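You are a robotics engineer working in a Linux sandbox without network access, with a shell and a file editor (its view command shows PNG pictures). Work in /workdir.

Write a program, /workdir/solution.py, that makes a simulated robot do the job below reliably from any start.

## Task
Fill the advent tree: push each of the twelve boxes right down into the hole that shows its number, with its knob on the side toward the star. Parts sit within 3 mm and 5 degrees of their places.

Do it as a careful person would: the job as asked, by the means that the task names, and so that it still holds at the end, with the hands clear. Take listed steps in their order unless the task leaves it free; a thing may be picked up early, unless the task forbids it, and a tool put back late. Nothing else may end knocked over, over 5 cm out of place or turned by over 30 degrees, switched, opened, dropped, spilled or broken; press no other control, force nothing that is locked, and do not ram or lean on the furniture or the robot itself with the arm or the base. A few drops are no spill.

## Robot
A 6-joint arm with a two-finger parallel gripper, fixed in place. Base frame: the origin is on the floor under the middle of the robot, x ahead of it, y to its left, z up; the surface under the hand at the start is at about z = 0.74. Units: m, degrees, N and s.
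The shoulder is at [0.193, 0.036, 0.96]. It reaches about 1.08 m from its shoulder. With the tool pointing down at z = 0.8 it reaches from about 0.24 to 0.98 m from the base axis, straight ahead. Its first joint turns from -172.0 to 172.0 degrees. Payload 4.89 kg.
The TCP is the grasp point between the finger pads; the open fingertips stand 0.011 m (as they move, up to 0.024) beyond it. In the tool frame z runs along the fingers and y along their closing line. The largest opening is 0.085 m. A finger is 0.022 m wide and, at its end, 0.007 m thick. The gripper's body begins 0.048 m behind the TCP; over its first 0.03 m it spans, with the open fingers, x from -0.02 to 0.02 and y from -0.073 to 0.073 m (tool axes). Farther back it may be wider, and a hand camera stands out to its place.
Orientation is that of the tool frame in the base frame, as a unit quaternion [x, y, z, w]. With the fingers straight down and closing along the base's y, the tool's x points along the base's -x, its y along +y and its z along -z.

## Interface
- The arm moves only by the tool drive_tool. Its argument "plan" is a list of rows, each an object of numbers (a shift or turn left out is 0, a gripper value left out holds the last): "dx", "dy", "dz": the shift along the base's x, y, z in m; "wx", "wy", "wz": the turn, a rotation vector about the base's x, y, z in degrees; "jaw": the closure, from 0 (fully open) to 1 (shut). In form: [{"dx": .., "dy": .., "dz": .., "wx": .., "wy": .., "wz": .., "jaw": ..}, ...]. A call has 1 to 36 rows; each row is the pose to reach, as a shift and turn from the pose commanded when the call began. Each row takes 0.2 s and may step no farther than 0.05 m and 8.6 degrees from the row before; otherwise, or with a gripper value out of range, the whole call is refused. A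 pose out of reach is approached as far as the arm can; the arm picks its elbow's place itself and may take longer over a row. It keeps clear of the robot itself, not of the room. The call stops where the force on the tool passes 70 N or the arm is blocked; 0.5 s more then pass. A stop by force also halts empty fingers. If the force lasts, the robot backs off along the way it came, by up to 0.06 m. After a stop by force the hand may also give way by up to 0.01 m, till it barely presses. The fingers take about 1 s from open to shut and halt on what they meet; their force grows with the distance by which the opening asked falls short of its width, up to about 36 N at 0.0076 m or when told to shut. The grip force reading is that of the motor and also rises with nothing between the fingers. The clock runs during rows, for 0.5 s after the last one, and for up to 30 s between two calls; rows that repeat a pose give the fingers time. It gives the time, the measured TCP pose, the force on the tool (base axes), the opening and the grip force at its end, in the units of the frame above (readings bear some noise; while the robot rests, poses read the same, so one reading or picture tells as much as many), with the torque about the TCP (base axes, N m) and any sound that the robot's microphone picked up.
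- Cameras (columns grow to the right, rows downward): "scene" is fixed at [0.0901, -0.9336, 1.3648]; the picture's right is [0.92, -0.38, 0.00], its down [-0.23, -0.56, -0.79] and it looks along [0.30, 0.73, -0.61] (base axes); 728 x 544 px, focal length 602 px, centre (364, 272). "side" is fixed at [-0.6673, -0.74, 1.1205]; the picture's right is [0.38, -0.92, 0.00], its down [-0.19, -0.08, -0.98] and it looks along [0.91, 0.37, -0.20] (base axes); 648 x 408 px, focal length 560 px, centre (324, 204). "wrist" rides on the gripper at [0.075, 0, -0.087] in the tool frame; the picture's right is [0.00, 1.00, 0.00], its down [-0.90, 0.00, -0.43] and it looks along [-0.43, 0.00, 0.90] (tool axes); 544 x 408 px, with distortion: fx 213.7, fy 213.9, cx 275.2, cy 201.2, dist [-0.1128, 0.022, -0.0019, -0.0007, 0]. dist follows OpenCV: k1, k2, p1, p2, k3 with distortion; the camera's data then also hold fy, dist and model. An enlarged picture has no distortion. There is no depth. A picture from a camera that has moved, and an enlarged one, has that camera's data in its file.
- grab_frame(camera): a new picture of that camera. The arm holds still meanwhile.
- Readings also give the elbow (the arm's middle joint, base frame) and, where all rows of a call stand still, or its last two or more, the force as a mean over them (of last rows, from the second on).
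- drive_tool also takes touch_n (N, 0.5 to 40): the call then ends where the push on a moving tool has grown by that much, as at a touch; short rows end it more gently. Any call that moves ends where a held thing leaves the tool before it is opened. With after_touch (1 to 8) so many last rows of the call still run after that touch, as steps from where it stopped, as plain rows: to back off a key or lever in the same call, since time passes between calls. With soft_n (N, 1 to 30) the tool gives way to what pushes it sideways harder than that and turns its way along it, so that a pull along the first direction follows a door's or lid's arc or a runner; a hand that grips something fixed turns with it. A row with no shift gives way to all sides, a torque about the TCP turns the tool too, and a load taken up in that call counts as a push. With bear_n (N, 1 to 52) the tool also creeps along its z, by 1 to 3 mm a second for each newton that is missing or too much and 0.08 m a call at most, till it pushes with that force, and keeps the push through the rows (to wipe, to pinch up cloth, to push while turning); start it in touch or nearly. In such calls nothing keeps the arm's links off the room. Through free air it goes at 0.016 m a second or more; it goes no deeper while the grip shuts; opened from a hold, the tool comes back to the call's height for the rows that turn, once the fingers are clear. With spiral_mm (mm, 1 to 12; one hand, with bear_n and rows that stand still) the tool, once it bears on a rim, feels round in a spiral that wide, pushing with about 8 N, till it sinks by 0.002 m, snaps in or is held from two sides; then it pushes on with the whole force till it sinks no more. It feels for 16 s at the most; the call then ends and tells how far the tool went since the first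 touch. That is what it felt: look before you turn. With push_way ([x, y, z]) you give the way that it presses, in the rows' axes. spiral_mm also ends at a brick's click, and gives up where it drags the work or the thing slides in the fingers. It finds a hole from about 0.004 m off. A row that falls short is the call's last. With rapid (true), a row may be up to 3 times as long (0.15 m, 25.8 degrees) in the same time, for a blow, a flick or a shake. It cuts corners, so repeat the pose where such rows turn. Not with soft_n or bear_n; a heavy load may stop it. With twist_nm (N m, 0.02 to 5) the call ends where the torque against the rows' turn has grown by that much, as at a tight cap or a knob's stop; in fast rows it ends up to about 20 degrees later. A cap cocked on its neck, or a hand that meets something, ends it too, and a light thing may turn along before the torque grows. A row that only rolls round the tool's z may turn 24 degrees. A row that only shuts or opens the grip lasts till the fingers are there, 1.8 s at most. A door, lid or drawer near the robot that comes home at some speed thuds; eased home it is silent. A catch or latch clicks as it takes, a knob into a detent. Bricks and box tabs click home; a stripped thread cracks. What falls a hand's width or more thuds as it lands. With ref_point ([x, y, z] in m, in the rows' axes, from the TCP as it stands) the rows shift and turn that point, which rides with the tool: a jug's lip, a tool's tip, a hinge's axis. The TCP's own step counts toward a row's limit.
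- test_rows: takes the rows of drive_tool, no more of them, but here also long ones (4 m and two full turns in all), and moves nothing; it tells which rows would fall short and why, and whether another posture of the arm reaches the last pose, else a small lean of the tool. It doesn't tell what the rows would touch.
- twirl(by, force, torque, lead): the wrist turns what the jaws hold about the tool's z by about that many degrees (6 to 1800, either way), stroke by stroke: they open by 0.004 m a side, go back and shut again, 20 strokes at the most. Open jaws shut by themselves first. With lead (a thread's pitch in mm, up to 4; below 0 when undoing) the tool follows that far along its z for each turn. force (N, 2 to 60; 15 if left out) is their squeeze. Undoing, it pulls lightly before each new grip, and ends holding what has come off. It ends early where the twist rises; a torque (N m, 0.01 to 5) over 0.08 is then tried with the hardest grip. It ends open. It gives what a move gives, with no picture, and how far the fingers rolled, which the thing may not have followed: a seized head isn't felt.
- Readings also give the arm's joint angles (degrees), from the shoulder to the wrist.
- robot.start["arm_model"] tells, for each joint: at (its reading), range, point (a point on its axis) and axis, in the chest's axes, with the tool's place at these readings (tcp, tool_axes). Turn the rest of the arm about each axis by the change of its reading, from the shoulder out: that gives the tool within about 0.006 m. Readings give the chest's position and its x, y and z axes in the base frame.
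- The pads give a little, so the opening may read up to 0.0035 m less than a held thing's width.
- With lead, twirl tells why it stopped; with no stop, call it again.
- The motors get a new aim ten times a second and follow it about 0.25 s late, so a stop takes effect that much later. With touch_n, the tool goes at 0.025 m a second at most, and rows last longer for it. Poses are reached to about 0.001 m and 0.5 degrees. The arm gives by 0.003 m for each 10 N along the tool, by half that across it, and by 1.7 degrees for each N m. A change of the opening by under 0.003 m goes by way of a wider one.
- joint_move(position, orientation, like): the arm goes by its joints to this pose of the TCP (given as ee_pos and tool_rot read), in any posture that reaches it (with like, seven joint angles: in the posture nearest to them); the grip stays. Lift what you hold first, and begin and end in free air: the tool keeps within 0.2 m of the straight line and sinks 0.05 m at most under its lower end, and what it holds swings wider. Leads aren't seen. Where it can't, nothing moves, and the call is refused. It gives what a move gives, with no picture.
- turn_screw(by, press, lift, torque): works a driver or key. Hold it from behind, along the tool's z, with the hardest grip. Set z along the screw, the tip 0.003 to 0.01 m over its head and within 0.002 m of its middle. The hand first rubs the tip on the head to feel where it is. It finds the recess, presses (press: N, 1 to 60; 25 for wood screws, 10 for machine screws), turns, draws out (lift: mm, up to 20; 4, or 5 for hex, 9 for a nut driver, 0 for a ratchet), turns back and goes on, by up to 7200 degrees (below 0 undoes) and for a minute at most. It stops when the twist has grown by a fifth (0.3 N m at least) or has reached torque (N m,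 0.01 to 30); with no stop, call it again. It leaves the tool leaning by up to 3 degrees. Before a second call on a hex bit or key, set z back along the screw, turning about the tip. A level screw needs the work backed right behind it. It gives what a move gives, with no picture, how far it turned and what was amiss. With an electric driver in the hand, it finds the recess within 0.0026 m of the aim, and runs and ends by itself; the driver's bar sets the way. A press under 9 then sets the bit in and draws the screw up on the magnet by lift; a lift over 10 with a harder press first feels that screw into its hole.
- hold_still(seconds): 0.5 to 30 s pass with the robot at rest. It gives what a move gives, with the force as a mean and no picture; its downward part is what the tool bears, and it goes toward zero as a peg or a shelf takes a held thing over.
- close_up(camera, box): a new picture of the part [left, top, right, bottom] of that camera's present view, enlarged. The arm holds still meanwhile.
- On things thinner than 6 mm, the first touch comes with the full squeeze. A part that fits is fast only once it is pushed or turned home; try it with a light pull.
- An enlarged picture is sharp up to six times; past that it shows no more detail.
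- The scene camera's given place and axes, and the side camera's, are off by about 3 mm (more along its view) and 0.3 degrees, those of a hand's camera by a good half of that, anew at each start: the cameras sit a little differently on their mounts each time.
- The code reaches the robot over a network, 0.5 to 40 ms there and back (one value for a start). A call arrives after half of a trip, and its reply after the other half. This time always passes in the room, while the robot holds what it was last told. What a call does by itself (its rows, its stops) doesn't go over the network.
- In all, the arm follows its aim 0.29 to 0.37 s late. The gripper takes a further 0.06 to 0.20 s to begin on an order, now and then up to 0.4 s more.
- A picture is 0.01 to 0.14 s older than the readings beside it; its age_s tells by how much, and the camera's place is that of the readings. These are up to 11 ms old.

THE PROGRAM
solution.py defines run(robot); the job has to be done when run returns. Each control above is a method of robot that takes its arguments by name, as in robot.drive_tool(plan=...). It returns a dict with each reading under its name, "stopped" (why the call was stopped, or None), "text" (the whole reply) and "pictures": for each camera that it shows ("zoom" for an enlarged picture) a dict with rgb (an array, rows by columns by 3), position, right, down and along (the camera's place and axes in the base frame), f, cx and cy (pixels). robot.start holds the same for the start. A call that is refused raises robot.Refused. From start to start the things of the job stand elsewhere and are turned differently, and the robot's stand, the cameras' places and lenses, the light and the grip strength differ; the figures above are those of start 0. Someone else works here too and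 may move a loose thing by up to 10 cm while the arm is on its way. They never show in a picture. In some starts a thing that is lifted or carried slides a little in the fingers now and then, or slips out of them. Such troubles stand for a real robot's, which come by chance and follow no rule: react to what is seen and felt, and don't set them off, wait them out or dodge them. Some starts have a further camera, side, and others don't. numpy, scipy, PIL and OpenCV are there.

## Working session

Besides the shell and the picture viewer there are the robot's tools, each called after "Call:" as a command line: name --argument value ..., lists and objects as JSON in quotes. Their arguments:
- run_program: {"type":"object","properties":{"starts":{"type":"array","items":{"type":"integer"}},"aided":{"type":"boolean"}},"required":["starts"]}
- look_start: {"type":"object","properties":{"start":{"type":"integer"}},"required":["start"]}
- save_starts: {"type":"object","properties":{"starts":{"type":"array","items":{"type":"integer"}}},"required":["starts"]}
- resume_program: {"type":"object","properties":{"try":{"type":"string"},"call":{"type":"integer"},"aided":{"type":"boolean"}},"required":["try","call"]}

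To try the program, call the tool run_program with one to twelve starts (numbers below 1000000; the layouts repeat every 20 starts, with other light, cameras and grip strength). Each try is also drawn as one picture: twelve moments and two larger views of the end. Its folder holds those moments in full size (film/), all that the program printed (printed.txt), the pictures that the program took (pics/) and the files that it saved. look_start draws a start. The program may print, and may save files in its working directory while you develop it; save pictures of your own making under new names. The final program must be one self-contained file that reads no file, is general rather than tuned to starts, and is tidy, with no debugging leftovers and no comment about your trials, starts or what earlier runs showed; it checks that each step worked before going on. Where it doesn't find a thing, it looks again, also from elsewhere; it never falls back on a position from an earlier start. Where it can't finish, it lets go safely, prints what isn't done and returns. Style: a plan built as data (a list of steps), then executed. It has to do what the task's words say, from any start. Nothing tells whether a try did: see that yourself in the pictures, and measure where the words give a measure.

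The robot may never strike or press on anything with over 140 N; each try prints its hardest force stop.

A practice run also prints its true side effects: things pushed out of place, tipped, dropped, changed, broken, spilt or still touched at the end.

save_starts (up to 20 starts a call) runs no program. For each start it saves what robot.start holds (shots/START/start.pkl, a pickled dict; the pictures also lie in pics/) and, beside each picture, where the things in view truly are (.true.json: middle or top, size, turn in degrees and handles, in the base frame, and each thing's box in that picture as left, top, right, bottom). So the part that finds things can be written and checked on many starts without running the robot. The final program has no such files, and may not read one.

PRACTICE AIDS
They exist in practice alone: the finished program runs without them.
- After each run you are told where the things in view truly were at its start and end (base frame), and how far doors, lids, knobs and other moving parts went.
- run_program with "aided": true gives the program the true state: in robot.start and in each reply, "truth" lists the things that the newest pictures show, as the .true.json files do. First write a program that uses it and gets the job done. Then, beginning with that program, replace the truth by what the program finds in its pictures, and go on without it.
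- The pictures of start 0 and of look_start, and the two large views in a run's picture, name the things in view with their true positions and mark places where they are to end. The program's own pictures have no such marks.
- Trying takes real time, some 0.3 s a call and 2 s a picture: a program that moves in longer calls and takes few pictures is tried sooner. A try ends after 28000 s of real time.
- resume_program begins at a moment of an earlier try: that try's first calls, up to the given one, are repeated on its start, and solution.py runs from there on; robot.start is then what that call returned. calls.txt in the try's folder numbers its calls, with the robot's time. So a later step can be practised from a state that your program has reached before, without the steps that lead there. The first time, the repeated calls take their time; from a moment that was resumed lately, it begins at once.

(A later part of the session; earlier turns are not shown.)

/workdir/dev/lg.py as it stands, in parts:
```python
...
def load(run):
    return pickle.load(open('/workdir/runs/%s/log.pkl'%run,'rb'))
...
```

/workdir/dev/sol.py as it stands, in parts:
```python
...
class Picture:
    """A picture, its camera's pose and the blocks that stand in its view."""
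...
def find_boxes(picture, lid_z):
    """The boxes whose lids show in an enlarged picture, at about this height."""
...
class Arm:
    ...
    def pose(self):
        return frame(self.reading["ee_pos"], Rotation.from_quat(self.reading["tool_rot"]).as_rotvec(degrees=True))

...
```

Call:
run_program --starts '[10,11,12,13,14,15,16,17,18,19]' --aided false

```text
start 10: the program ran to its end; ended at 402 s after 323 calls; force stops 0; side effects: none; picture: runs/014_start10/film.png
truly, at the start (base frame, m): day one box middle [0.481, -0.502, 0.77], turned 49.0 degrees; day two box middle [0.759, -0.015, 0.77], turned -86.0 degrees; day three box middle [0.354, -0.518, 0.77], turned -68.0 degrees; day four box middle [0.61, -0.093, 0.77], turned -127.0 degrees; day five box middle [0.81, -0.098, 0.77], turned 7.0 degrees; day six box middle [0.415, -0.47, 0.77], turned 174.0 degrees; day seven box middle [0.645, -0.205, 0.77], turned -83.0 degrees; day eight box middle [0.477, -0.592, 0.77], turned 76.0 degrees; day nine box middle [0.706, -0.136, 0.77], turned 79.0 degrees; day ten box middle [0.272, -0.41, 0.77], turned -28.0 degrees; day eleven box middle [0.707, -0.242, 0.77], turned 132.0 degrees; day twelve box middle [0.32, -0.338, 0.77], turned -104.0 degrees; advent tree middle [0.536, -0.316, 0.765], turned -135.0 degrees; advent project board middle [0.53, -0.311, 0.744], turned -135.0 degrees
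truly, at the end (base frame, m): day one box middle [0.584, -0.366, 0.776], turned -135.0 degrees; day two box middle [0.572, -0.318, 0.776], turned -135.0 degrees; day three box middle [0.537, -0.352, 0.776], turned -135.0 degrees; day four box middle [0.559, -0.269, 0.776], turned -135.0 degrees; day five box middle [0.524, -0.304, 0.776], turned -135.0 degrees; day six box middle [0.489, -0.34, 0.776], turned -135.0 degrees; day seven box middle [0.542, -0.226, 0.776], turned -135.0 degrees; day eight box middle [0.507, -0.261, 0.776], turned -135.0 degrees; day nine box middle [0.48, -0.288, 0.776], turned -135.0 degrees; day ten box middle [0.444, -0.324, 0.776], turned -135.0 degrees; day eleven box middle [0.48, -0.227, 0.776], turned -135.0 degrees; day twelve box middle [0.446, -0.261, 0.776], turned -135.0 degrees; advent tree middle [0.536, -0.317, 0.765], turned -135.0 degrees; advent project board middle [0.53, -0.311, 0.744], turned -135.0 degrees
Done: all twelve boxes sit right down in their holes.

start 11: the program ran to its end; ended at 479 s after 422 calls; force stops 0; side effects: none; picture: runs/014_start11/film.png
truly, at the start (base frame, m): day one box middle [0.508, -0.639, 0.77], turned 99.0 degrees; day two box middle [0.668, -0.051, 0.77], turned -87.0 degrees; day three box middle [0.363, -0.543, 0.77], turned 142.0 degrees; day four box middle [0.577, -0.108, 0.77], turned -138.0 degrees; day five box middle [0.838, -0.235, 0.77], turned -115.0 degrees; day six box middle [0.41, -0.502, 0.77], turned -128.0 degrees; day seven box middle [0.686, -0.233, 0.77], turned 35.0 degrees; day eight box middle [0.436, -0.607, 0.77], turned 91.0 degrees; day nine box middle [0.798, -0.165, 0.77], turned 111.0 degrees; day ten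 box middle [0.218, -0.462, 0.77], turned 154.0 degrees; day eleven box middle [0.786, -0.325, 0.77], turned -73.0 degrees; day twelve box middle [0.373, -0.433, 0.77], turned -122.0 degrees; advent tree middle [0.536, -0.387, 0.765], turned -135.0 degrees; advent project board middle [0.53, -0.382, 0.744], turned -135.0 degrees
truly, at the end (base frame, m): day one box middle [0.586, -0.434, 0.776], turned -135.0 degrees; day two box middle [0.573, -0.387, 0.776], turned -135.0 degrees; day three box middle [0.539, -0.422, 0.776], turned -135.0 degrees; day four box middle [0.561, -0.338, 0.776], turned -135.0 degrees; day five box middle [0.526, -0.374, 0.776], turned -135.0 degrees; day six box middle [0.491, -0.409, 0.776], turned -135.0 degrees; day seven box middle [0.545, -0.294, 0.776], turned -135.0 degrees; day eight box middle [0.509, -0.33, 0.776], turned -135.0 degrees; day nine box middle [0.482, -0.357, 0.776], turned -136.0 degrees; day ten box middle [0.447, -0.392, 0.776], turned -135.0 degrees; day eleven box middle [0.483, -0.296, 0.776], turned -135.0 degrees; day twelve box middle [0.448, -0.33, 0.776], turned -135.0 degrees; advent tree middle [0.538, -0.386, 0.765], turned -135.0 degrees; advent project board middle [0.53, -0.382, 0.744], turned -135.0 degrees
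put box 7 into its hole: the fingers shut to 0 mm, not to 12 mm
put box 8 into its hole: the move was stopped in row 9: the held thing left the tool; the commanded pose is now the measured one
Done: all twelve boxes sit right down in their holes.

start 12: the program ran to its end; ended at 447 s after 390 calls; force stops 0; side effects: none; picture: runs/014_start12/film.png
truly, at the start (base frame, m): day one box middle [0.414, -0.542, 0.77], turned -39.0 degrees; day two box middle [0.584, -0.03, 0.77], turned 20.0 degrees; day three box middle [0.264, -0.6, 0.77], turned 148.0 degrees; day four box middle [0.421, -0.13, 0.77], turned -95.0 degrees; day five box middle [0.694, -0.248, 0.77], turned 72.0 degrees; day six box middle [0.288, -0.447, 0.77], turned 151.0 degrees; day seven box middle [0.575, -0.23, 0.77], turned 170.0 degrees; day eight box middle [0.33, -0.65, 0.77], turned -176.0 degrees; day nine box middle [0.68, -0.091, 0.77], turned 69.0 degrees; day ten box middle [0.112, -0.451, 0.77], turned -108.0 degrees; day eleven box middle [0.613, -0.333, 0.77], turned 107.0 degrees; day twelve box middle [0.235, -0.419, 0.77], turned 37.0 degrees; blue t-shirt middle [0.353, -0.861, 0.778]; grey shirt tray middle [0.346, -0.863, 0.765], turned -135.0 degrees
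truly, at the end (base frame, m): day one box middle [0.48, -0.4, 0.776], turned -135.0 degrees; day two box middle [0.467, -0.352, 0.776], turned -135.0 degrees; day three box middle [0.432, -0.387, 0.776], turned -135.0 degrees; day four box middle [0.454, -0.305, 0.776], turned -135.0 degrees; day five box middle [0.419, -0.34, 0.776], turned -134.0 degrees; day six box middle [0.384, -0.375, 0.776], turned -135.0 degrees; day seven box middle [0.437, -0.26, 0.776], turned -135.0 degrees; day eight box middle [0.403, -0.296, 0.776], turned -135.0 degrees; day nine box middle [0.375, -0.323, 0.776], turned -135.0 degrees; day ten box middle [0.34, -0.359, 0.776], turned -135.0 degrees; day eleven box middle [0.375, -0.262, 0.776], turned -135.0 degrees; day twelve box middle [0.341, -0.297, 0.776], turned -135.0 degrees; advent tree middle [0.431, -0.352, 0.765], turned -135.0 degrees; advent project board middle [0.424, -0.346, 0.744], turned -135.0 degrees
Done: all twelve boxes sit right down in their holes.

start 13: the program ran to its end; ended at 407 s after 352 calls; force stops 0; side effects: none; picture: runs/014_start13/film.png
truly, at the start (base frame, m): day one box middle [0.418, -0.504, 0.77], turned 129.0 degrees; day two box middle [0.571, -0.042, 0.77], turned 166.0 degrees; day three box middle [0.25, -0.539, 0.77], turned 1.0 degrees; day four box middle [0.499, -0.072, 0.766], turned 74.0 degrees; day five box middle [0.783, -0.156, 0.77], turned 112.0 degrees; day six box middle [0.316, -0.47, 0.77], turned 102.0 degrees; day seven box middle [0.561, -0.198, 0.77], turned -65.0 degrees; day eight box middle [0.434, -0.618, 0.77], turned -151.0 degrees; day nine box middle [0.687, -0.05, 0.77], turned -134.0 degrees; day ten box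 middle [0.165, -0.496, 0.77], turned -153.0 degrees; day eleven box middle [0.677, -0.202, 0.77], turned 51.0 degrees; day twelve box middle [0.262, -0.351, 0.77], turned -180.0 degrees
truly, at the end (base frame, m): day one box middle [0.547, -0.399, 0.776], turned -135.0 degrees; day two box middle [0.534, -0.352, 0.776], turned -135.0 degrees; day three box middle [0.5, -0.386, 0.776], turned -135.0 degrees; day four box middle [0.522, -0.303, 0.776], turned -135.0 degrees; day five box middle [0.487, -0.338, 0.776], turned -135.0 degrees; day six box middle [0.452, -0.374, 0.776], turned -134.0 degrees; day seven box middle [0.505, -0.259, 0.776], turned -135.0 degrees; day eight box middle [0.47, -0.295, 0.776], turned -135.0 degrees; day nine box middle [0.443, -0.322, 0.776], turned -135.0 degrees; day ten box middle [0.408, -0.358, 0.776], turned -135.0 degrees; day eleven box middle [0.443, -0.261, 0.776], turned -135.0 degrees; day twelve box middle [0.408, -0.296, 0.776], turned -135.0 degrees; advent tree middle [0.499, -0.351, 0.765], turned -135.0 degrees; advent project board middle [0.495, -0.346, 0.744], turned -135.0 degrees
Done: all twelve boxes sit right down in their holes.

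start 14: the program ran to its end; ended at 506 s after 359 calls; force stops 0; side effects: none; picture: runs/014_start14/film.png
truly, at the start (base frame, m): day one box middle [0.535, -0.522, 0.77], turned 120.0 degrees; day two box middle [0.686, -0.031, 0.77], turned -108.0 degrees; day three box middle [0.369, -0.574, 0.77], turned 30.0 degrees; day four box middle [0.571, -0.154, 0.77], turned -117.0 degrees; day five box middle [0.854, -0.158, 0.77], turned 53.0 degrees; day six box middle [0.419, -0.459, 0.77], turned 165.0 degrees; day seven box middle [0.699, -0.2, 0.77], turned -69.0 degrees; day eight box middle [0.442, -0.598, 0.77], turned 126.0 degrees; day nine box middle [0.76, -0.077, 0.77], turned -151.0 degrees; day ten box middle [0.309, -0.436, 0.77], turned -8.0 degrees; day eleven box middle [0.801, -0.302, 0.767], turned 75.0 degrees; day twelve box middle [0.339, -0.361, 0.77], turned -139.0 degrees; advent tree middle [0.536, -0.316, 0.765], turned -135.0 degrees; advent project board middle [0.53, -0.311, 0.744], turned -135.0 degrees
truly, at the end (base frame, m): day one box middle [0.584, -0.365, 0.776], turned -135.0 degrees; day two box middle [0.572, -0.318, 0.776], turned -135.0 degrees; day three box middle [0.537, -0.352, 0.776], turned -135.0 degrees; day four box middle [0.559, -0.269, 0.776], turned -135.0 degrees; day five box middle [0.524, -0.304, 0.776], turned -135.0 degrees; day six box middle [0.488, -0.339, 0.776], turned -135.0 degrees; day seven box middle [0.542, -0.226, 0.776], turned -135.0 degrees; day eight box middle [0.507, -0.261, 0.776], turned -135.0 degrees; day nine box middle [0.479, -0.288, 0.776], turned -135.0 degrees; day ten box middle [0.444, -0.324, 0.776], turned -135.0 degrees;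 day eleven box middle [0.481, -0.227, 0.776], turned -135.0 degrees; day twelve box middle [0.446, -0.261, 0.776], turned -135.0 degrees; advent tree middle [0.536, -0.317, 0.765], turned -135.0 degrees; advent project board middle [0.53, -0.311, 0.744], turned -135.0 degrees
Done: all twelve boxes sit right down in their holes.

start 15: the program ran to its end; ended at 502 s after 335 calls; force stops 0; side effects: none; picture: runs/014_start15/film.png
truly, at the start (base frame, m): day one box middle [0.459, -0.605, 0.77], turned 37.0 degrees; day two box middle [0.701, -0.112, 0.77], turned -46.0 degrees; day three box middle [0.315, -0.556, 0.77], turned 157.0 degrees; day four box middle [0.564, -0.149, 0.77], turned 74.0 degrees; day five box middle [0.796, -0.208, 0.77], turned 51.0 degrees; day six box middle [0.389, -0.513, 0.77], turned 58.0 degrees; day seven box middle [0.654, -0.224, 0.77], turned -168.0 degrees; day eight box middle [0.392, -0.682, 0.77], turned -83.0 degrees; day nine box middle [0.747, -0.157, 0.77], turned 41.0 degrees; day ten box middle [0.19, -0.545, 0.77], turned 99.0 degrees; day eleven box middle [0.759, -0.327, 0.77], turned 170.0 degrees; day twelve box middle [0.303, -0.446, 0.77], turned 131.0 degrees; advent tree middle [0.536, -0.387, 0.765], turned -135.0 degrees; advent project board middle [0.53, -0.382, 0.744], turned -135.0 degrees
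truly, at the end (base frame, m): day one box middle [0.582, -0.436, 0.776], turned -135.0 degrees; day two box middle [0.569, -0.389, 0.776], turned -135.0 degrees; day three box middle [0.534, -0.423, 0.776], turned -135.0 degrees; day four box middle [0.557, -0.34, 0.776], turned -135.0 degrees; day five box middle [0.521, -0.376, 0.776], turned -135.0 degrees; day six box middle [0.486, -0.41, 0.776], turned -135.0 degrees; day seven box middle [0.541, -0.296, 0.776], turned -135.0 degrees; day eight box middle [0.506, -0.331, 0.776], turned -135.0 degrees; day nine box middle [0.478, -0.358, 0.776], turned -136.0 degrees; day ten box middle [0.443, -0.394, 0.776], turned -135.0 degrees; day eleven box middle [0.479, -0.297, 0.776], turned -135.0 degrees; day twelve box middle [0.444, -0.332, 0.776], turned -135.0 degrees; advent tree middle [0.534, -0.388, 0.765], turned -135.0 degrees; advent project board middle [0.53, -0.382, 0.744], turned -135.0 degrees
Done: all twelve boxes sit right down in their holes.

start 16: the program ran to its end; ended at 447 s after 365 calls; force stops 0; side effects: none; picture: runs/014_start16/film.png
truly, at the start (base frame, m): day one box middle [0.477, -0.685, 0.769], turned 174.0 degrees; day two box middle [0.641, -0.166, 0.77], turned -16.0 degrees; day three box middle [0.298, -0.661, 0.77], turned 122.0 degrees; day four box middle [0.482, -0.243, 0.77], turned -56.0 degrees; day five box middle [0.775, -0.288, 0.77], turned -57.0 degrees; day six box middle [0.404, -0.624, 0.77], turned -100.0 degrees; day seven box middle [0.59, -0.321, 0.77], turned 76.0 degrees; day eight box middle [0.363, -0.725, 0.77], turned -56.0 degrees; day nine box middle [0.691, -0.339, 0.77], turned -27.0 degrees; day ten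 box middle [0.194, -0.646, 0.77], turned -155.0 degrees; day eleven box middle [0.654, -0.456, 0.77], turned -49.0 degrees; day twelve box middle [0.267, -0.548, 0.77], turned -162.0 degrees; advent tree middle [0.465, -0.458, 0.765], turned -135.0 degrees; advent project board middle [0.46, -0.453, 0.744], turned -135.0 degrees
truly, at the end (base frame, m): day one box middle [0.513, -0.505, 0.776], turned -134.0 degrees; day two box middle [0.5, -0.457, 0.776], turned -135.0 degrees; day three box middle [0.466, -0.492, 0.776], turned -135.0 degrees; day four box middle [0.488, -0.41, 0.776], turned -135.0 degrees; day five box middle [0.452, -0.445, 0.776], turned -135.0 degrees; day six box middle [0.417, -0.48, 0.776], turned -135.0 degrees; day seven box middle [0.471, -0.365, 0.776], turned -135.0 degrees; day eight box middle [0.435, -0.401, 0.776], turned -135.0 degrees; day nine box middle [0.408, -0.428, 0.776], turned -135.0 degrees; day ten box middle [0.373, -0.465, 0.776], turned -135.0 degrees; day eleven box middle [0.409, -0.368, 0.776], turned -134.0 degrees; day twelve box middle [0.374, -0.402, 0.776], turned -135.0 degrees; advent tree middle [0.465, -0.457, 0.765], turned -135.0 degrees; advent project board middle [0.46, -0.453, 0.744], turned -135.0 degrees
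put box 6 into its hole: the fingers shut to 0 mm, not to 12 mm
Done: all twelve boxes sit right down in their holes.

start 17: the program ran to its end; ended at 498 s after 349 calls; force stops 0; side effects: none; picture: runs/014_start17/film.png
truly, at the start (base frame, m): day one box middle [0.448, -0.646, 0.77], turned 49.0 degrees; day two box middle [0.619, -0.166, 0.77], turned -142.0 degrees; day three box middle [0.339, -0.699, 0.77], turned 135.0 degrees; day four box middle [0.506, -0.239, 0.77], turned 59.0 degrees; day five box middle [0.812, -0.392, 0.77], turned -73.0 degrees; day six box middle [0.428, -0.57, 0.77], turned -75.0 degrees; day seven box middle [0.642, -0.294, 0.77], turned -22.0 degrees; day eight box middle [0.389, -0.803, 0.77], turned 104.0 degrees; day nine box middle [0.675, -0.234, 0.77], turned 86.0 degrees; day ten box middle [0.293, -0.592, 0.77], turned 73.0 degrees; day eleven box middle [0.737, -0.431, 0.77], turned -89.0 degrees; day twelve box middle [0.358, -0.489, 0.77], turned 89.0 degrees; advent tree middle [0.536, -0.458, 0.765], turned -135.0 degrees; advent project board middle [0.53, -0.453, 0.744], turned -135.0 degrees
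truly, at the end (base frame, m): day one box middle [0.584, -0.506, 0.776], turned -135.0 degrees; day two box middle [0.571, -0.458, 0.776], turned -135.0 degrees; day three box middle [0.536, -0.494, 0.776], turned -135.0 degrees; day four box middle [0.558, -0.411, 0.776], turned -135.0 degrees; day five box middle [0.523, -0.445, 0.776], turned -135.0 degrees; day six box middle [0.487, -0.481, 0.776], turned -135.0 degrees; day seven box middle [0.542, -0.366, 0.776], turned -135.0 degrees; day eight box middle [0.507, -0.402, 0.776], turned -135.0 degrees; day nine box middle [0.479, -0.429, 0.776], turned -135.0 degrees; day ten box middle [0.444, -0.464, 0.776], turned -135.0 degrees; day eleven box middle [0.48, -0.368, 0.776], turned -135.0 degrees; day twelve box middle [0.446, -0.402, 0.776], turned -135.0 degrees; advent tree middle [0.536, -0.458, 0.765], turned -135.0 degrees; advent project board middle [0.53, -0.453, 0.744], turned -135.0 degrees
put box 3 into its hole: the move was stopped in row 13: the held thing left the tool; the commanded pose is now the measured one
Done: all twelve boxes sit right down in their holes.

start 18: the program ran to its end; ended at 474 s after 344 calls; force stops 0; side effects: none; picture: runs/014_start18/film.png
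truly, at the start (base frame, m): day one box middle [0.418, -0.634, 0.77], turned 17.0 degrees; day two box middle [0.564, -0.216, 0.77], turned 160.0 degrees; day three box middle [0.293, -0.595, 0.77], turned -47.0 degrees; day four box middle [0.496, -0.173, 0.77], turned -178.0 degrees; day five box middle [0.749, -0.26, 0.77], turned -36.0 degrees; day six box middle [0.347, -0.556, 0.77], turned -45.0 degrees; day seven box middle [0.61, -0.285, 0.77], turned 19.0 degrees; day eight box middle [0.336, -0.687, 0.77], turned 65.0 degrees; day nine box middle [0.76, -0.183, 0.77], turned -3.0 degrees; day ten box middle [0.169, -0.445, 0.77], turned -46.0 degrees; day eleven box middle [0.685, -0.388, 0.77], turned -23.0 degrees; day twelve box middle [0.273, -0.475, 0.77], turned -24.0 degrees; advent tree middle [0.465, -0.387, 0.765], turned -135.0 degrees; advent project board middle [0.46, -0.382, 0.744], turned -135.0 degrees
truly, at the end (base frame, m): day one box middle [0.514, -0.435, 0.776], turned -135.0 degrees; day two box middle [0.501, -0.387, 0.776], turned -135.0 degrees; day three box middle [0.467, -0.422, 0.776], turned -135.0 degrees; day four box middle [0.489, -0.339, 0.776], turned -135.0 degrees; day five box middle [0.454, -0.375, 0.776], turned -135.0 degrees; day six box middle [0.419, -0.41, 0.776], turned -135.0 degrees; day seven box middle [0.472, -0.296, 0.776], turned -135.0 degrees; day eight box middle [0.437, -0.331, 0.776], turned -135.0 degrees; day nine box middle [0.41, -0.358, 0.776], turned -135.0 degrees; day ten box middle [0.375, -0.393, 0.776], turned -135.0 degrees; day eleven box middle [0.41, -0.297, 0.776], turned -135.0 degrees; day twelve box middle [0.376, -0.331, 0.776], turned -135.0 degrees; advent tree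 middle [0.466, -0.387, 0.765], turned -135.0 degrees; advent project board middle [0.46, -0.382, 0.744], turned -135.0 degrees
put box 12 into its hole: the move was stopped in row 11: the held thing left the tool; the commanded pose is now the measured one
Done: all twelve boxes sit right down in their holes.

start 19: the program ran to its end; ended at 455 s after 352 calls; force stops 0; side effects: none; picture: runs/014_start19/film.png
truly, at the start (base frame, m): day one box middle [0.52, -0.687, 0.77], turned 125.0 degrees; day two box middle [0.682, -0.119, 0.768], turned 16.0 degrees; day three box middle [0.345, -0.69, 0.77], turned 138.0 degrees; day four box middle [0.639, -0.223, 0.77], turned 17.0 degrees; day five box middle [0.912, -0.331, 0.77], turned 15.0 degrees; day six box middle [0.429, -0.559, 0.77], turned -134.0 degrees; day seven box middle [0.692, -0.33, 0.77], turned 168.0 degrees; day eight box middle [0.382, -0.741, 0.77], turned -122.0 degrees; day nine box middle [0.759, -0.29, 0.77], turned -1.0 degrees; day ten box middle [0.27, -0.617, 0.77], turned -148.0 degrees; day eleven box middle [0.798, -0.376, 0.77], turned 76.0 degrees; day twelve box middle [0.382, -0.518, 0.77], turned -146.0 degrees
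truly, at the end (base frame, m): day one box middle [0.654, -0.506, 0.776], turned -134.0 degrees; day two box middle [0.64, -0.458, 0.776], turned -134.0 degrees; day three box middle [0.607, -0.494, 0.776], turned -134.0 degrees; day four box middle [0.627, -0.411, 0.776], turned -134.0 degrees; day five box middle [0.592, -0.447, 0.776], turned -134.0 degrees; day six box middle [0.558, -0.482, 0.776], turned -134.0 degrees; day seven box middle [0.61, -0.367, 0.776], turned -134.0 degrees; day eight box middle [0.575, -0.403, 0.776], turned -134.0 degrees; day nine box middle [0.548, -0.431, 0.776], turned -134.0 degrees; day ten box middle [0.513, -0.466, 0.776], turned -134.0 degrees; day eleven box middle [0.548, -0.37, 0.776], turned -134.0 degrees; day twelve box middle [0.514, -0.405, 0.776], turned -134.0 degrees; advent tree middle [0.605, -0.459, 0.765], turned -134.0 degrees; advent project board middle [0.601, -0.453, 0.744], turned -135.0 degrees
Done: all twelve boxes sit right down in their holes.
```

```bash
cd /workdir; md5sum solution.py; ls runs/014_start11; ls runs/014_start11/film; cat > /tmp/chk.py <<'E'
import sys; sys.dont_write_bytecode=True; sys.path.insert(0,'/workdir')
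import numpy as np, solution as s
# true end middles (mm) of boxes 1..12 and of the tree, and the tree's turn, from the run report
D={10:("584 -366 572 -318 537 -352 559 -269 524 -304 489 -340 542 -226 507 -261 480 -288 444 -324 480 -227 446 -261 536 -317",-135),
11:("586 -434 573 -387 539 -422 561 -338 526 -374 491 -409 545 -294 509 -330 482 -357 447 -392 483 -296 448 -330 538 -386",-135),
12:("480 -400 467 -352 432 -387 454 -305 419 -340 384 -375 437 -260 403 -296 375 -323 340 -359 375 -262 341 -297 431 -352",-135),
13:("547 -399 534 -352 500 -386 522 -303 487 -338 452 -374 505 -259 470 -295 443 -322 408 -358 443 -261 408 -296 499 -351",-135),
14:("584 -365 572 -318 537 -352 559 -269 524 -304 488 -339 542 -226 507 -261 479 -288 444 -324 481 -227 446 -261 536 -317",-135),
15:("582 -436 569 -389 534 -423 557 -340 521 -376 486 -410 541 -296 506 -331 478 -358 443 -394 479 -297 444 -332 534 -388",-135),
16:("513 -505 500 -457 466 -492 488 -410 452 -445 417 -480 471 -365 435 -401 408 -428 373 -465 409 -368 374 -402 465 -457",-135),
17:("584 -506 571 -458 536 -494 558 -411 523 -445 487 -481 542 -366 507 -402 479 -429 444 -464 480 -368 446 -402 536 -458",-135),
18:("514 -435 501 -387 467 -422 489 -339 454 -375 419 -410 472 -296 437 -331 410 -358 375 -393 410 -297 376 -331 466 -387",-135),
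19:("654 -506 640 -458 607 -494 627 -411 592 -447 558 -482 610 -367 575 -403 548 -431 513 -466 548 -370 514 -405 605 -459",-134)}
H=np.array([(h.x,h.y) for h in s.HOLES])*1000
for k,(t,a) in D.items():
    p=np.array(t.split(),float).reshape(-1,2); a=np.radians(a); R=np.array([[np.cos(a),-np.sin(a)],[np.sin(a),np.cos(a)]])
    loc=(p[:12]-p[12])@R+(0,17.5)
    print(k,'largest offset from its hole %.1f mm'%np.linalg.norm(loc-H,axis=1).max())
E
python3 /tmp/chk.py
```

```text
2c33cce00137e141689827601daa8b0b  solution.py
calls.txt
film
film.png
pics
printed.txt
solution.py
00_0s.png
01_33s.png
02_60s.png
03_84s.png
04_110s.png
05_140s.png
06_166s.png
07_209s.png
08_261s.png
09_327s.png
10_407s.png
11_479s.png
10 largest offset from its hole 1.0 mm
11 largest offset from its hole 1.0 mm
12 largest offset from its hole 1.1 mm
13 largest offset from its hole 1.1 mm
14 largest offset from its hole 1.0 mm
15 largest offset from its hole 1.2 mm
16 largest offset from its hole 1.6 mm
17 largest offset from its hole 1.3 mm
18 largest offset from its hole 1.0 mm
19 largest offset from its hole 1.1 mm
```

View /workdir/runs/014_start11/film.png

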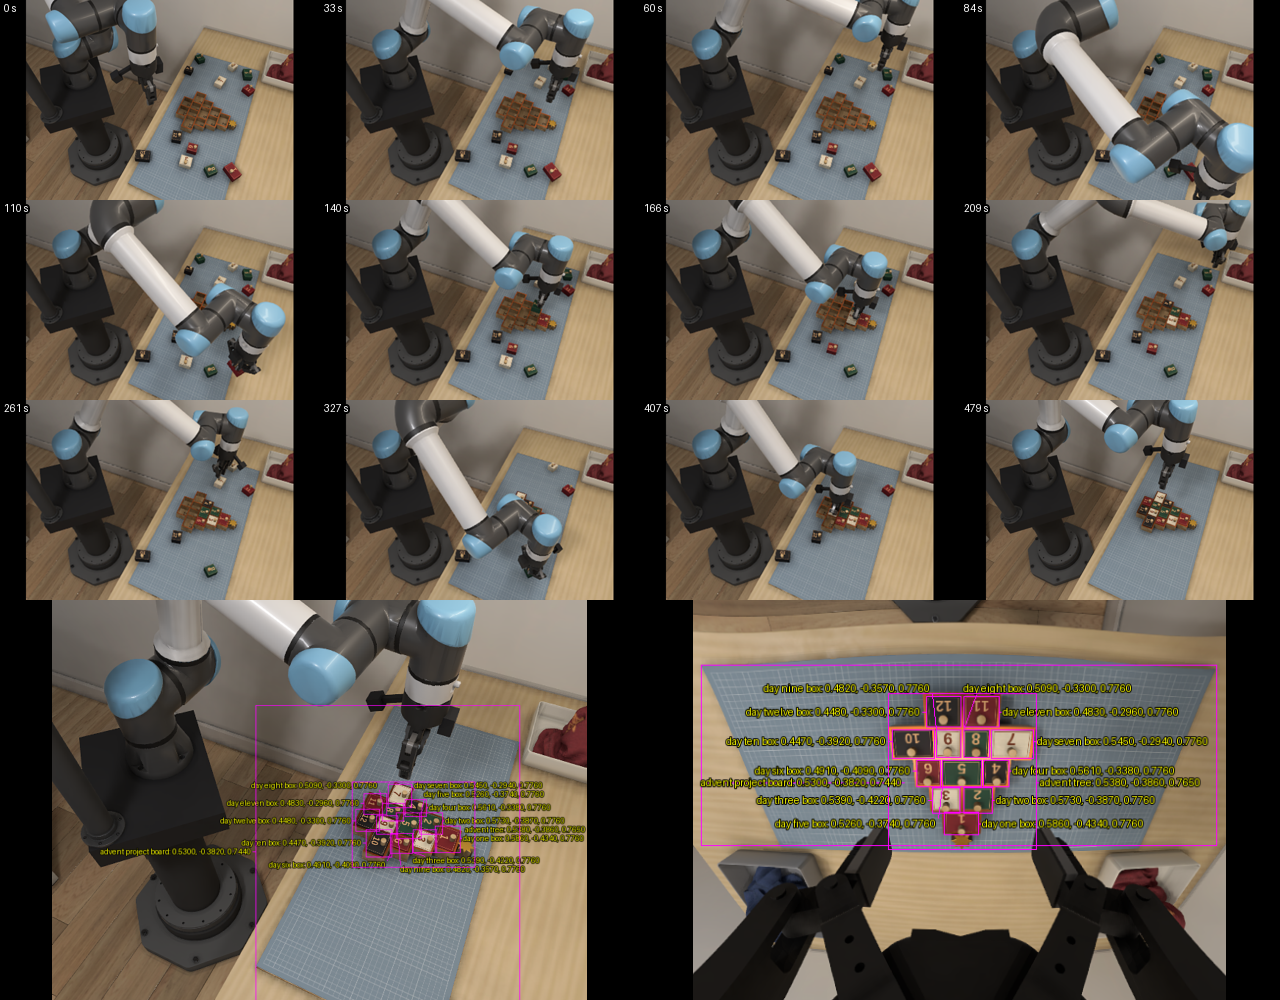

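```bash
cd /workdir; python3 - <<'E'
from PIL import Image, ImageDraw
W=Image.new('RGB',(5*330,2*290))
for i,k in enumerate(range(10,20)):
    im=Image.open(f'runs/014_start{k}/film.png').crop((820,640,1100,886)).resize((330,290),Image.LANCZOS)
    ImageDraw.Draw(im).text((4,4),f'start {k}',fill='white'); W.paste(im,((i%5)*330,(i//5)*290))
W.save('m1.png')
E
head -c 900 runs/014_start11/calls.txt; echo; ls runs/014_start11/pics | head -5; ls runs/014_start11/pics | wc -l; grep -n "left the tool" runs/014_start1*/calls.txt | cut -c1-200
```

```text
1 0.1 s grab_frame
2 14.8 s drive_tool
3 14.8 s close_up
4 18.1 s drive_tool
5 18.1 s close_up
6 21.1 s drive_tool
7 21.1 s close_up
8 24.1 s drive_tool
9 24.2 s close_up
10 27.2 s drive_tool
11 27.2 s close_up
12 30.0 s drive_tool
13 30.0 s close_up
14 31.2 s drive_tool
15 31.2 s close_up
16 32.9 s drive_tool
17 32.9 s close_up
18 35.0 s drive_tool
19 35.0 s close_up
20 38.0 s drive_tool
21 38.0 s close_up
22 41.2 s drive_tool
23 41.2 s close_up
24 43.9 s drive_tool
25 43.9 s close_up
26 48.7 s drive_tool
27 48.7 s close_up
28 54.2 s drive_tool
29 54.2 s close_up
30 56.3 s drive_tool
31 56.3 s close_up
32 60.2 s drive_tool
33 60.2 s close_up
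34 62.8 s drive_tool
35 62.8 s close_up
36 65.8 s drive_tool
37 65.8 s close_up
38 68.9 s drive_tool
39 68.9 s close_up
40 71.9 s drive_tool
41 71.9 s close_up
42 74.0 s drive_tool
43 74.0 s close_up
44 76.0 s drive_tool
45 76.0 s close_up
46 78.0 s
000_scene.json
000_scene.png
000_side.json
000_side.png
000_wrist.json
402
```

View /workdir/m1.png

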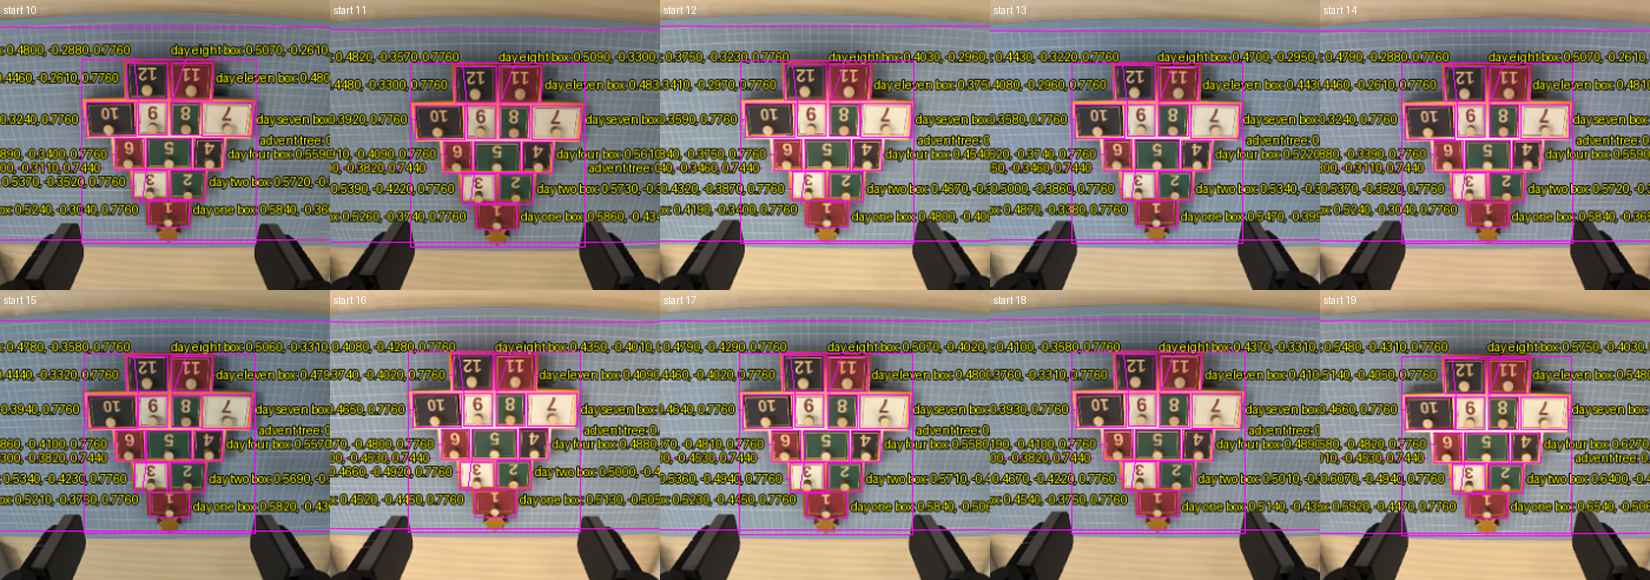

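```bash
cd /workdir; ls runs/014_start11/pics | sed -n 7,12p; python3 - <<'E'
import json,glob,numpy as np,re
for k in range(10,20):
    fs=sorted(glob.glob(f'runs/014_start{k}/pics/*zoom*.json'))
    P=np.array([json.load(open(f))['position'] for f in fs])
    pair=[i for i in range(len(P)-1) if np.linalg.norm(P[i]-P[i+1])<3e-4]
    z=P[pair,2]*1000; z=z-np.median(np.sort(z)[:12])
    print(k,'seatings',(z<4).sum(),'stops at rim height',((z>18)&(z<26.5)).sum(),'other',z[(z>=4)&(z<=18)].round())
    if k in (11,16):
        tgt={11:(0.686,-0.233),16:(0.404,-0.624)}[k]
        print([(f.split('/')[-1][:3],(p*1000).round().tolist()) for f,p in zip(fs,P) if np.linalg.norm(p[:2]-tgt)<0.15 and p[2]<1.07 and int(f.split('/')[-1][:3])>50])
E
```

```text
001_wrist.json
001_wrist.png
004_zoom.json
004_zoom.png
006_zoom.json
006_zoom.png
10 seatings 12 stops at rim height 0 other []
11 seatings 12 stops at rim height 5 other []
[('072', [684.0, -351.0, 1055.0]), ('074', [740.0, -236.0, 1058.0]), ('077', [752.0, -188.0, 1057.0]), ('202', [779.0, -210.0, 944.0]), ('206', [779.0, -208.0, 889.0]), ('267', [725.0, -289.0, 942.0]), ('275', [686.0, -234.0, 1055.0]), ('279', [674.0, -308.0, 941.0]), ('282', [674.0, -305.0, 889.0]), ('407', [723.0, -345.0, 941.0]), ('411', [724.0, -346.0, 890.0])]
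12 seatings 11 stops at rim height 3 other [11.]
13 seatings 12 stops at rim height 5 other []
14 seatings 12 stops at rim height 0 other []
15 seatings 12 stops at rim height 0 other []
16 seatings 12 stops at rim height 2 other []
[('066', [316.0, -702.0, 1056.0]), ('068', [428.0, -634.0, 1056.0]), ('081', [524.0, -654.0, 943.0]), ('085', [511.0, -644.0, 896.0]), ('130', [355.0, -624.0, 943.0]), ('133', [354.0, -625.0, 889.0]), ('207', [339.0, -613.0, 942.0]), ('215', [402.0, -622.0, 1056.0]), ('218', [259.0, -646.0, 943.0]), ('223', [258.0, -644.0, 889.0])]
17 seatings 11 stops at rim height 0 other [10.]
18 seatings 12 stops at rim height 1 other []
19 seatings 12 stops at rim height 1 other []
```

```bash
cd /workdir; python3 - <<'E'
from PIL import Image, ImageDraw
import sys,json; sys.dont_write_bytecode=True
import numpy as np, solution as s
W=Image.new('RGB',(4*400,320))
for i,(k,n) in enumerate([(11,267),(11,275),(16,207),(16,215)]):
    f=f'runs/014_start{k}/pics/{n}_zoom'
    im=Image.open(f+'.png').convert('RGB'); d=json.load(open(f+'.json'))
    try:
        d['rgb']=np.array(im); print(k,n,[(b.number,(b.pose[:2,3]*1000).round().tolist()) for b in s.find_boxes(s.Picture(d),0.777)])
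    except Exception as e: print(e,list(d))
    im.thumbnail((400,320)); ImageDraw.Draw(im).text((4,4),f'start {k} picture {n}',fill='yellow'); W.paste(im,(i*400,0))
W.save('m1.png')
E
```

```text
11 267 [(7, [686.0, -233.0])]
11 275 [(9, [799.0, -166.0]), (7, [637.0, -251.0])]
16 207 [(6, [407.0, -626.0])]
16 215 [(8, [365.0, -729.0]), (6, [322.0, -661.0])]
```

View /workdir/m1.png

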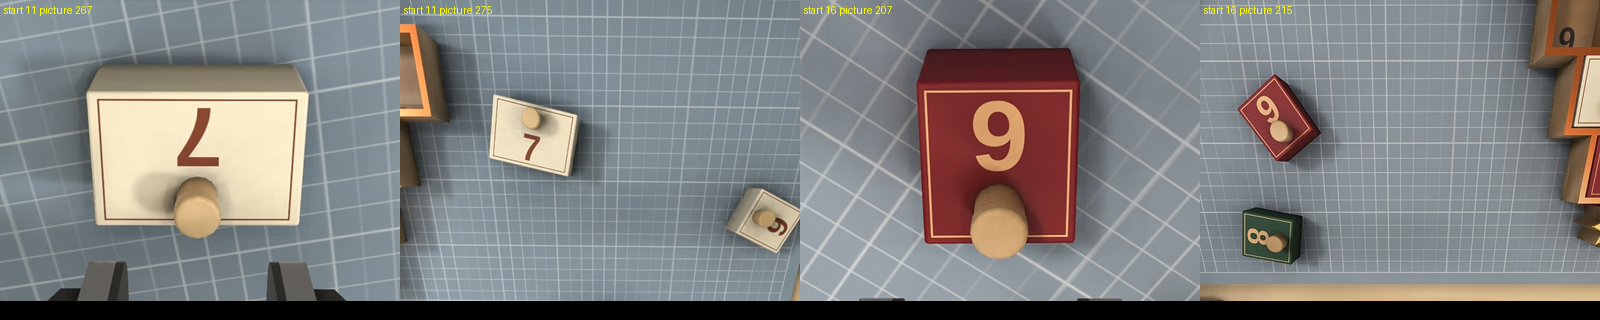

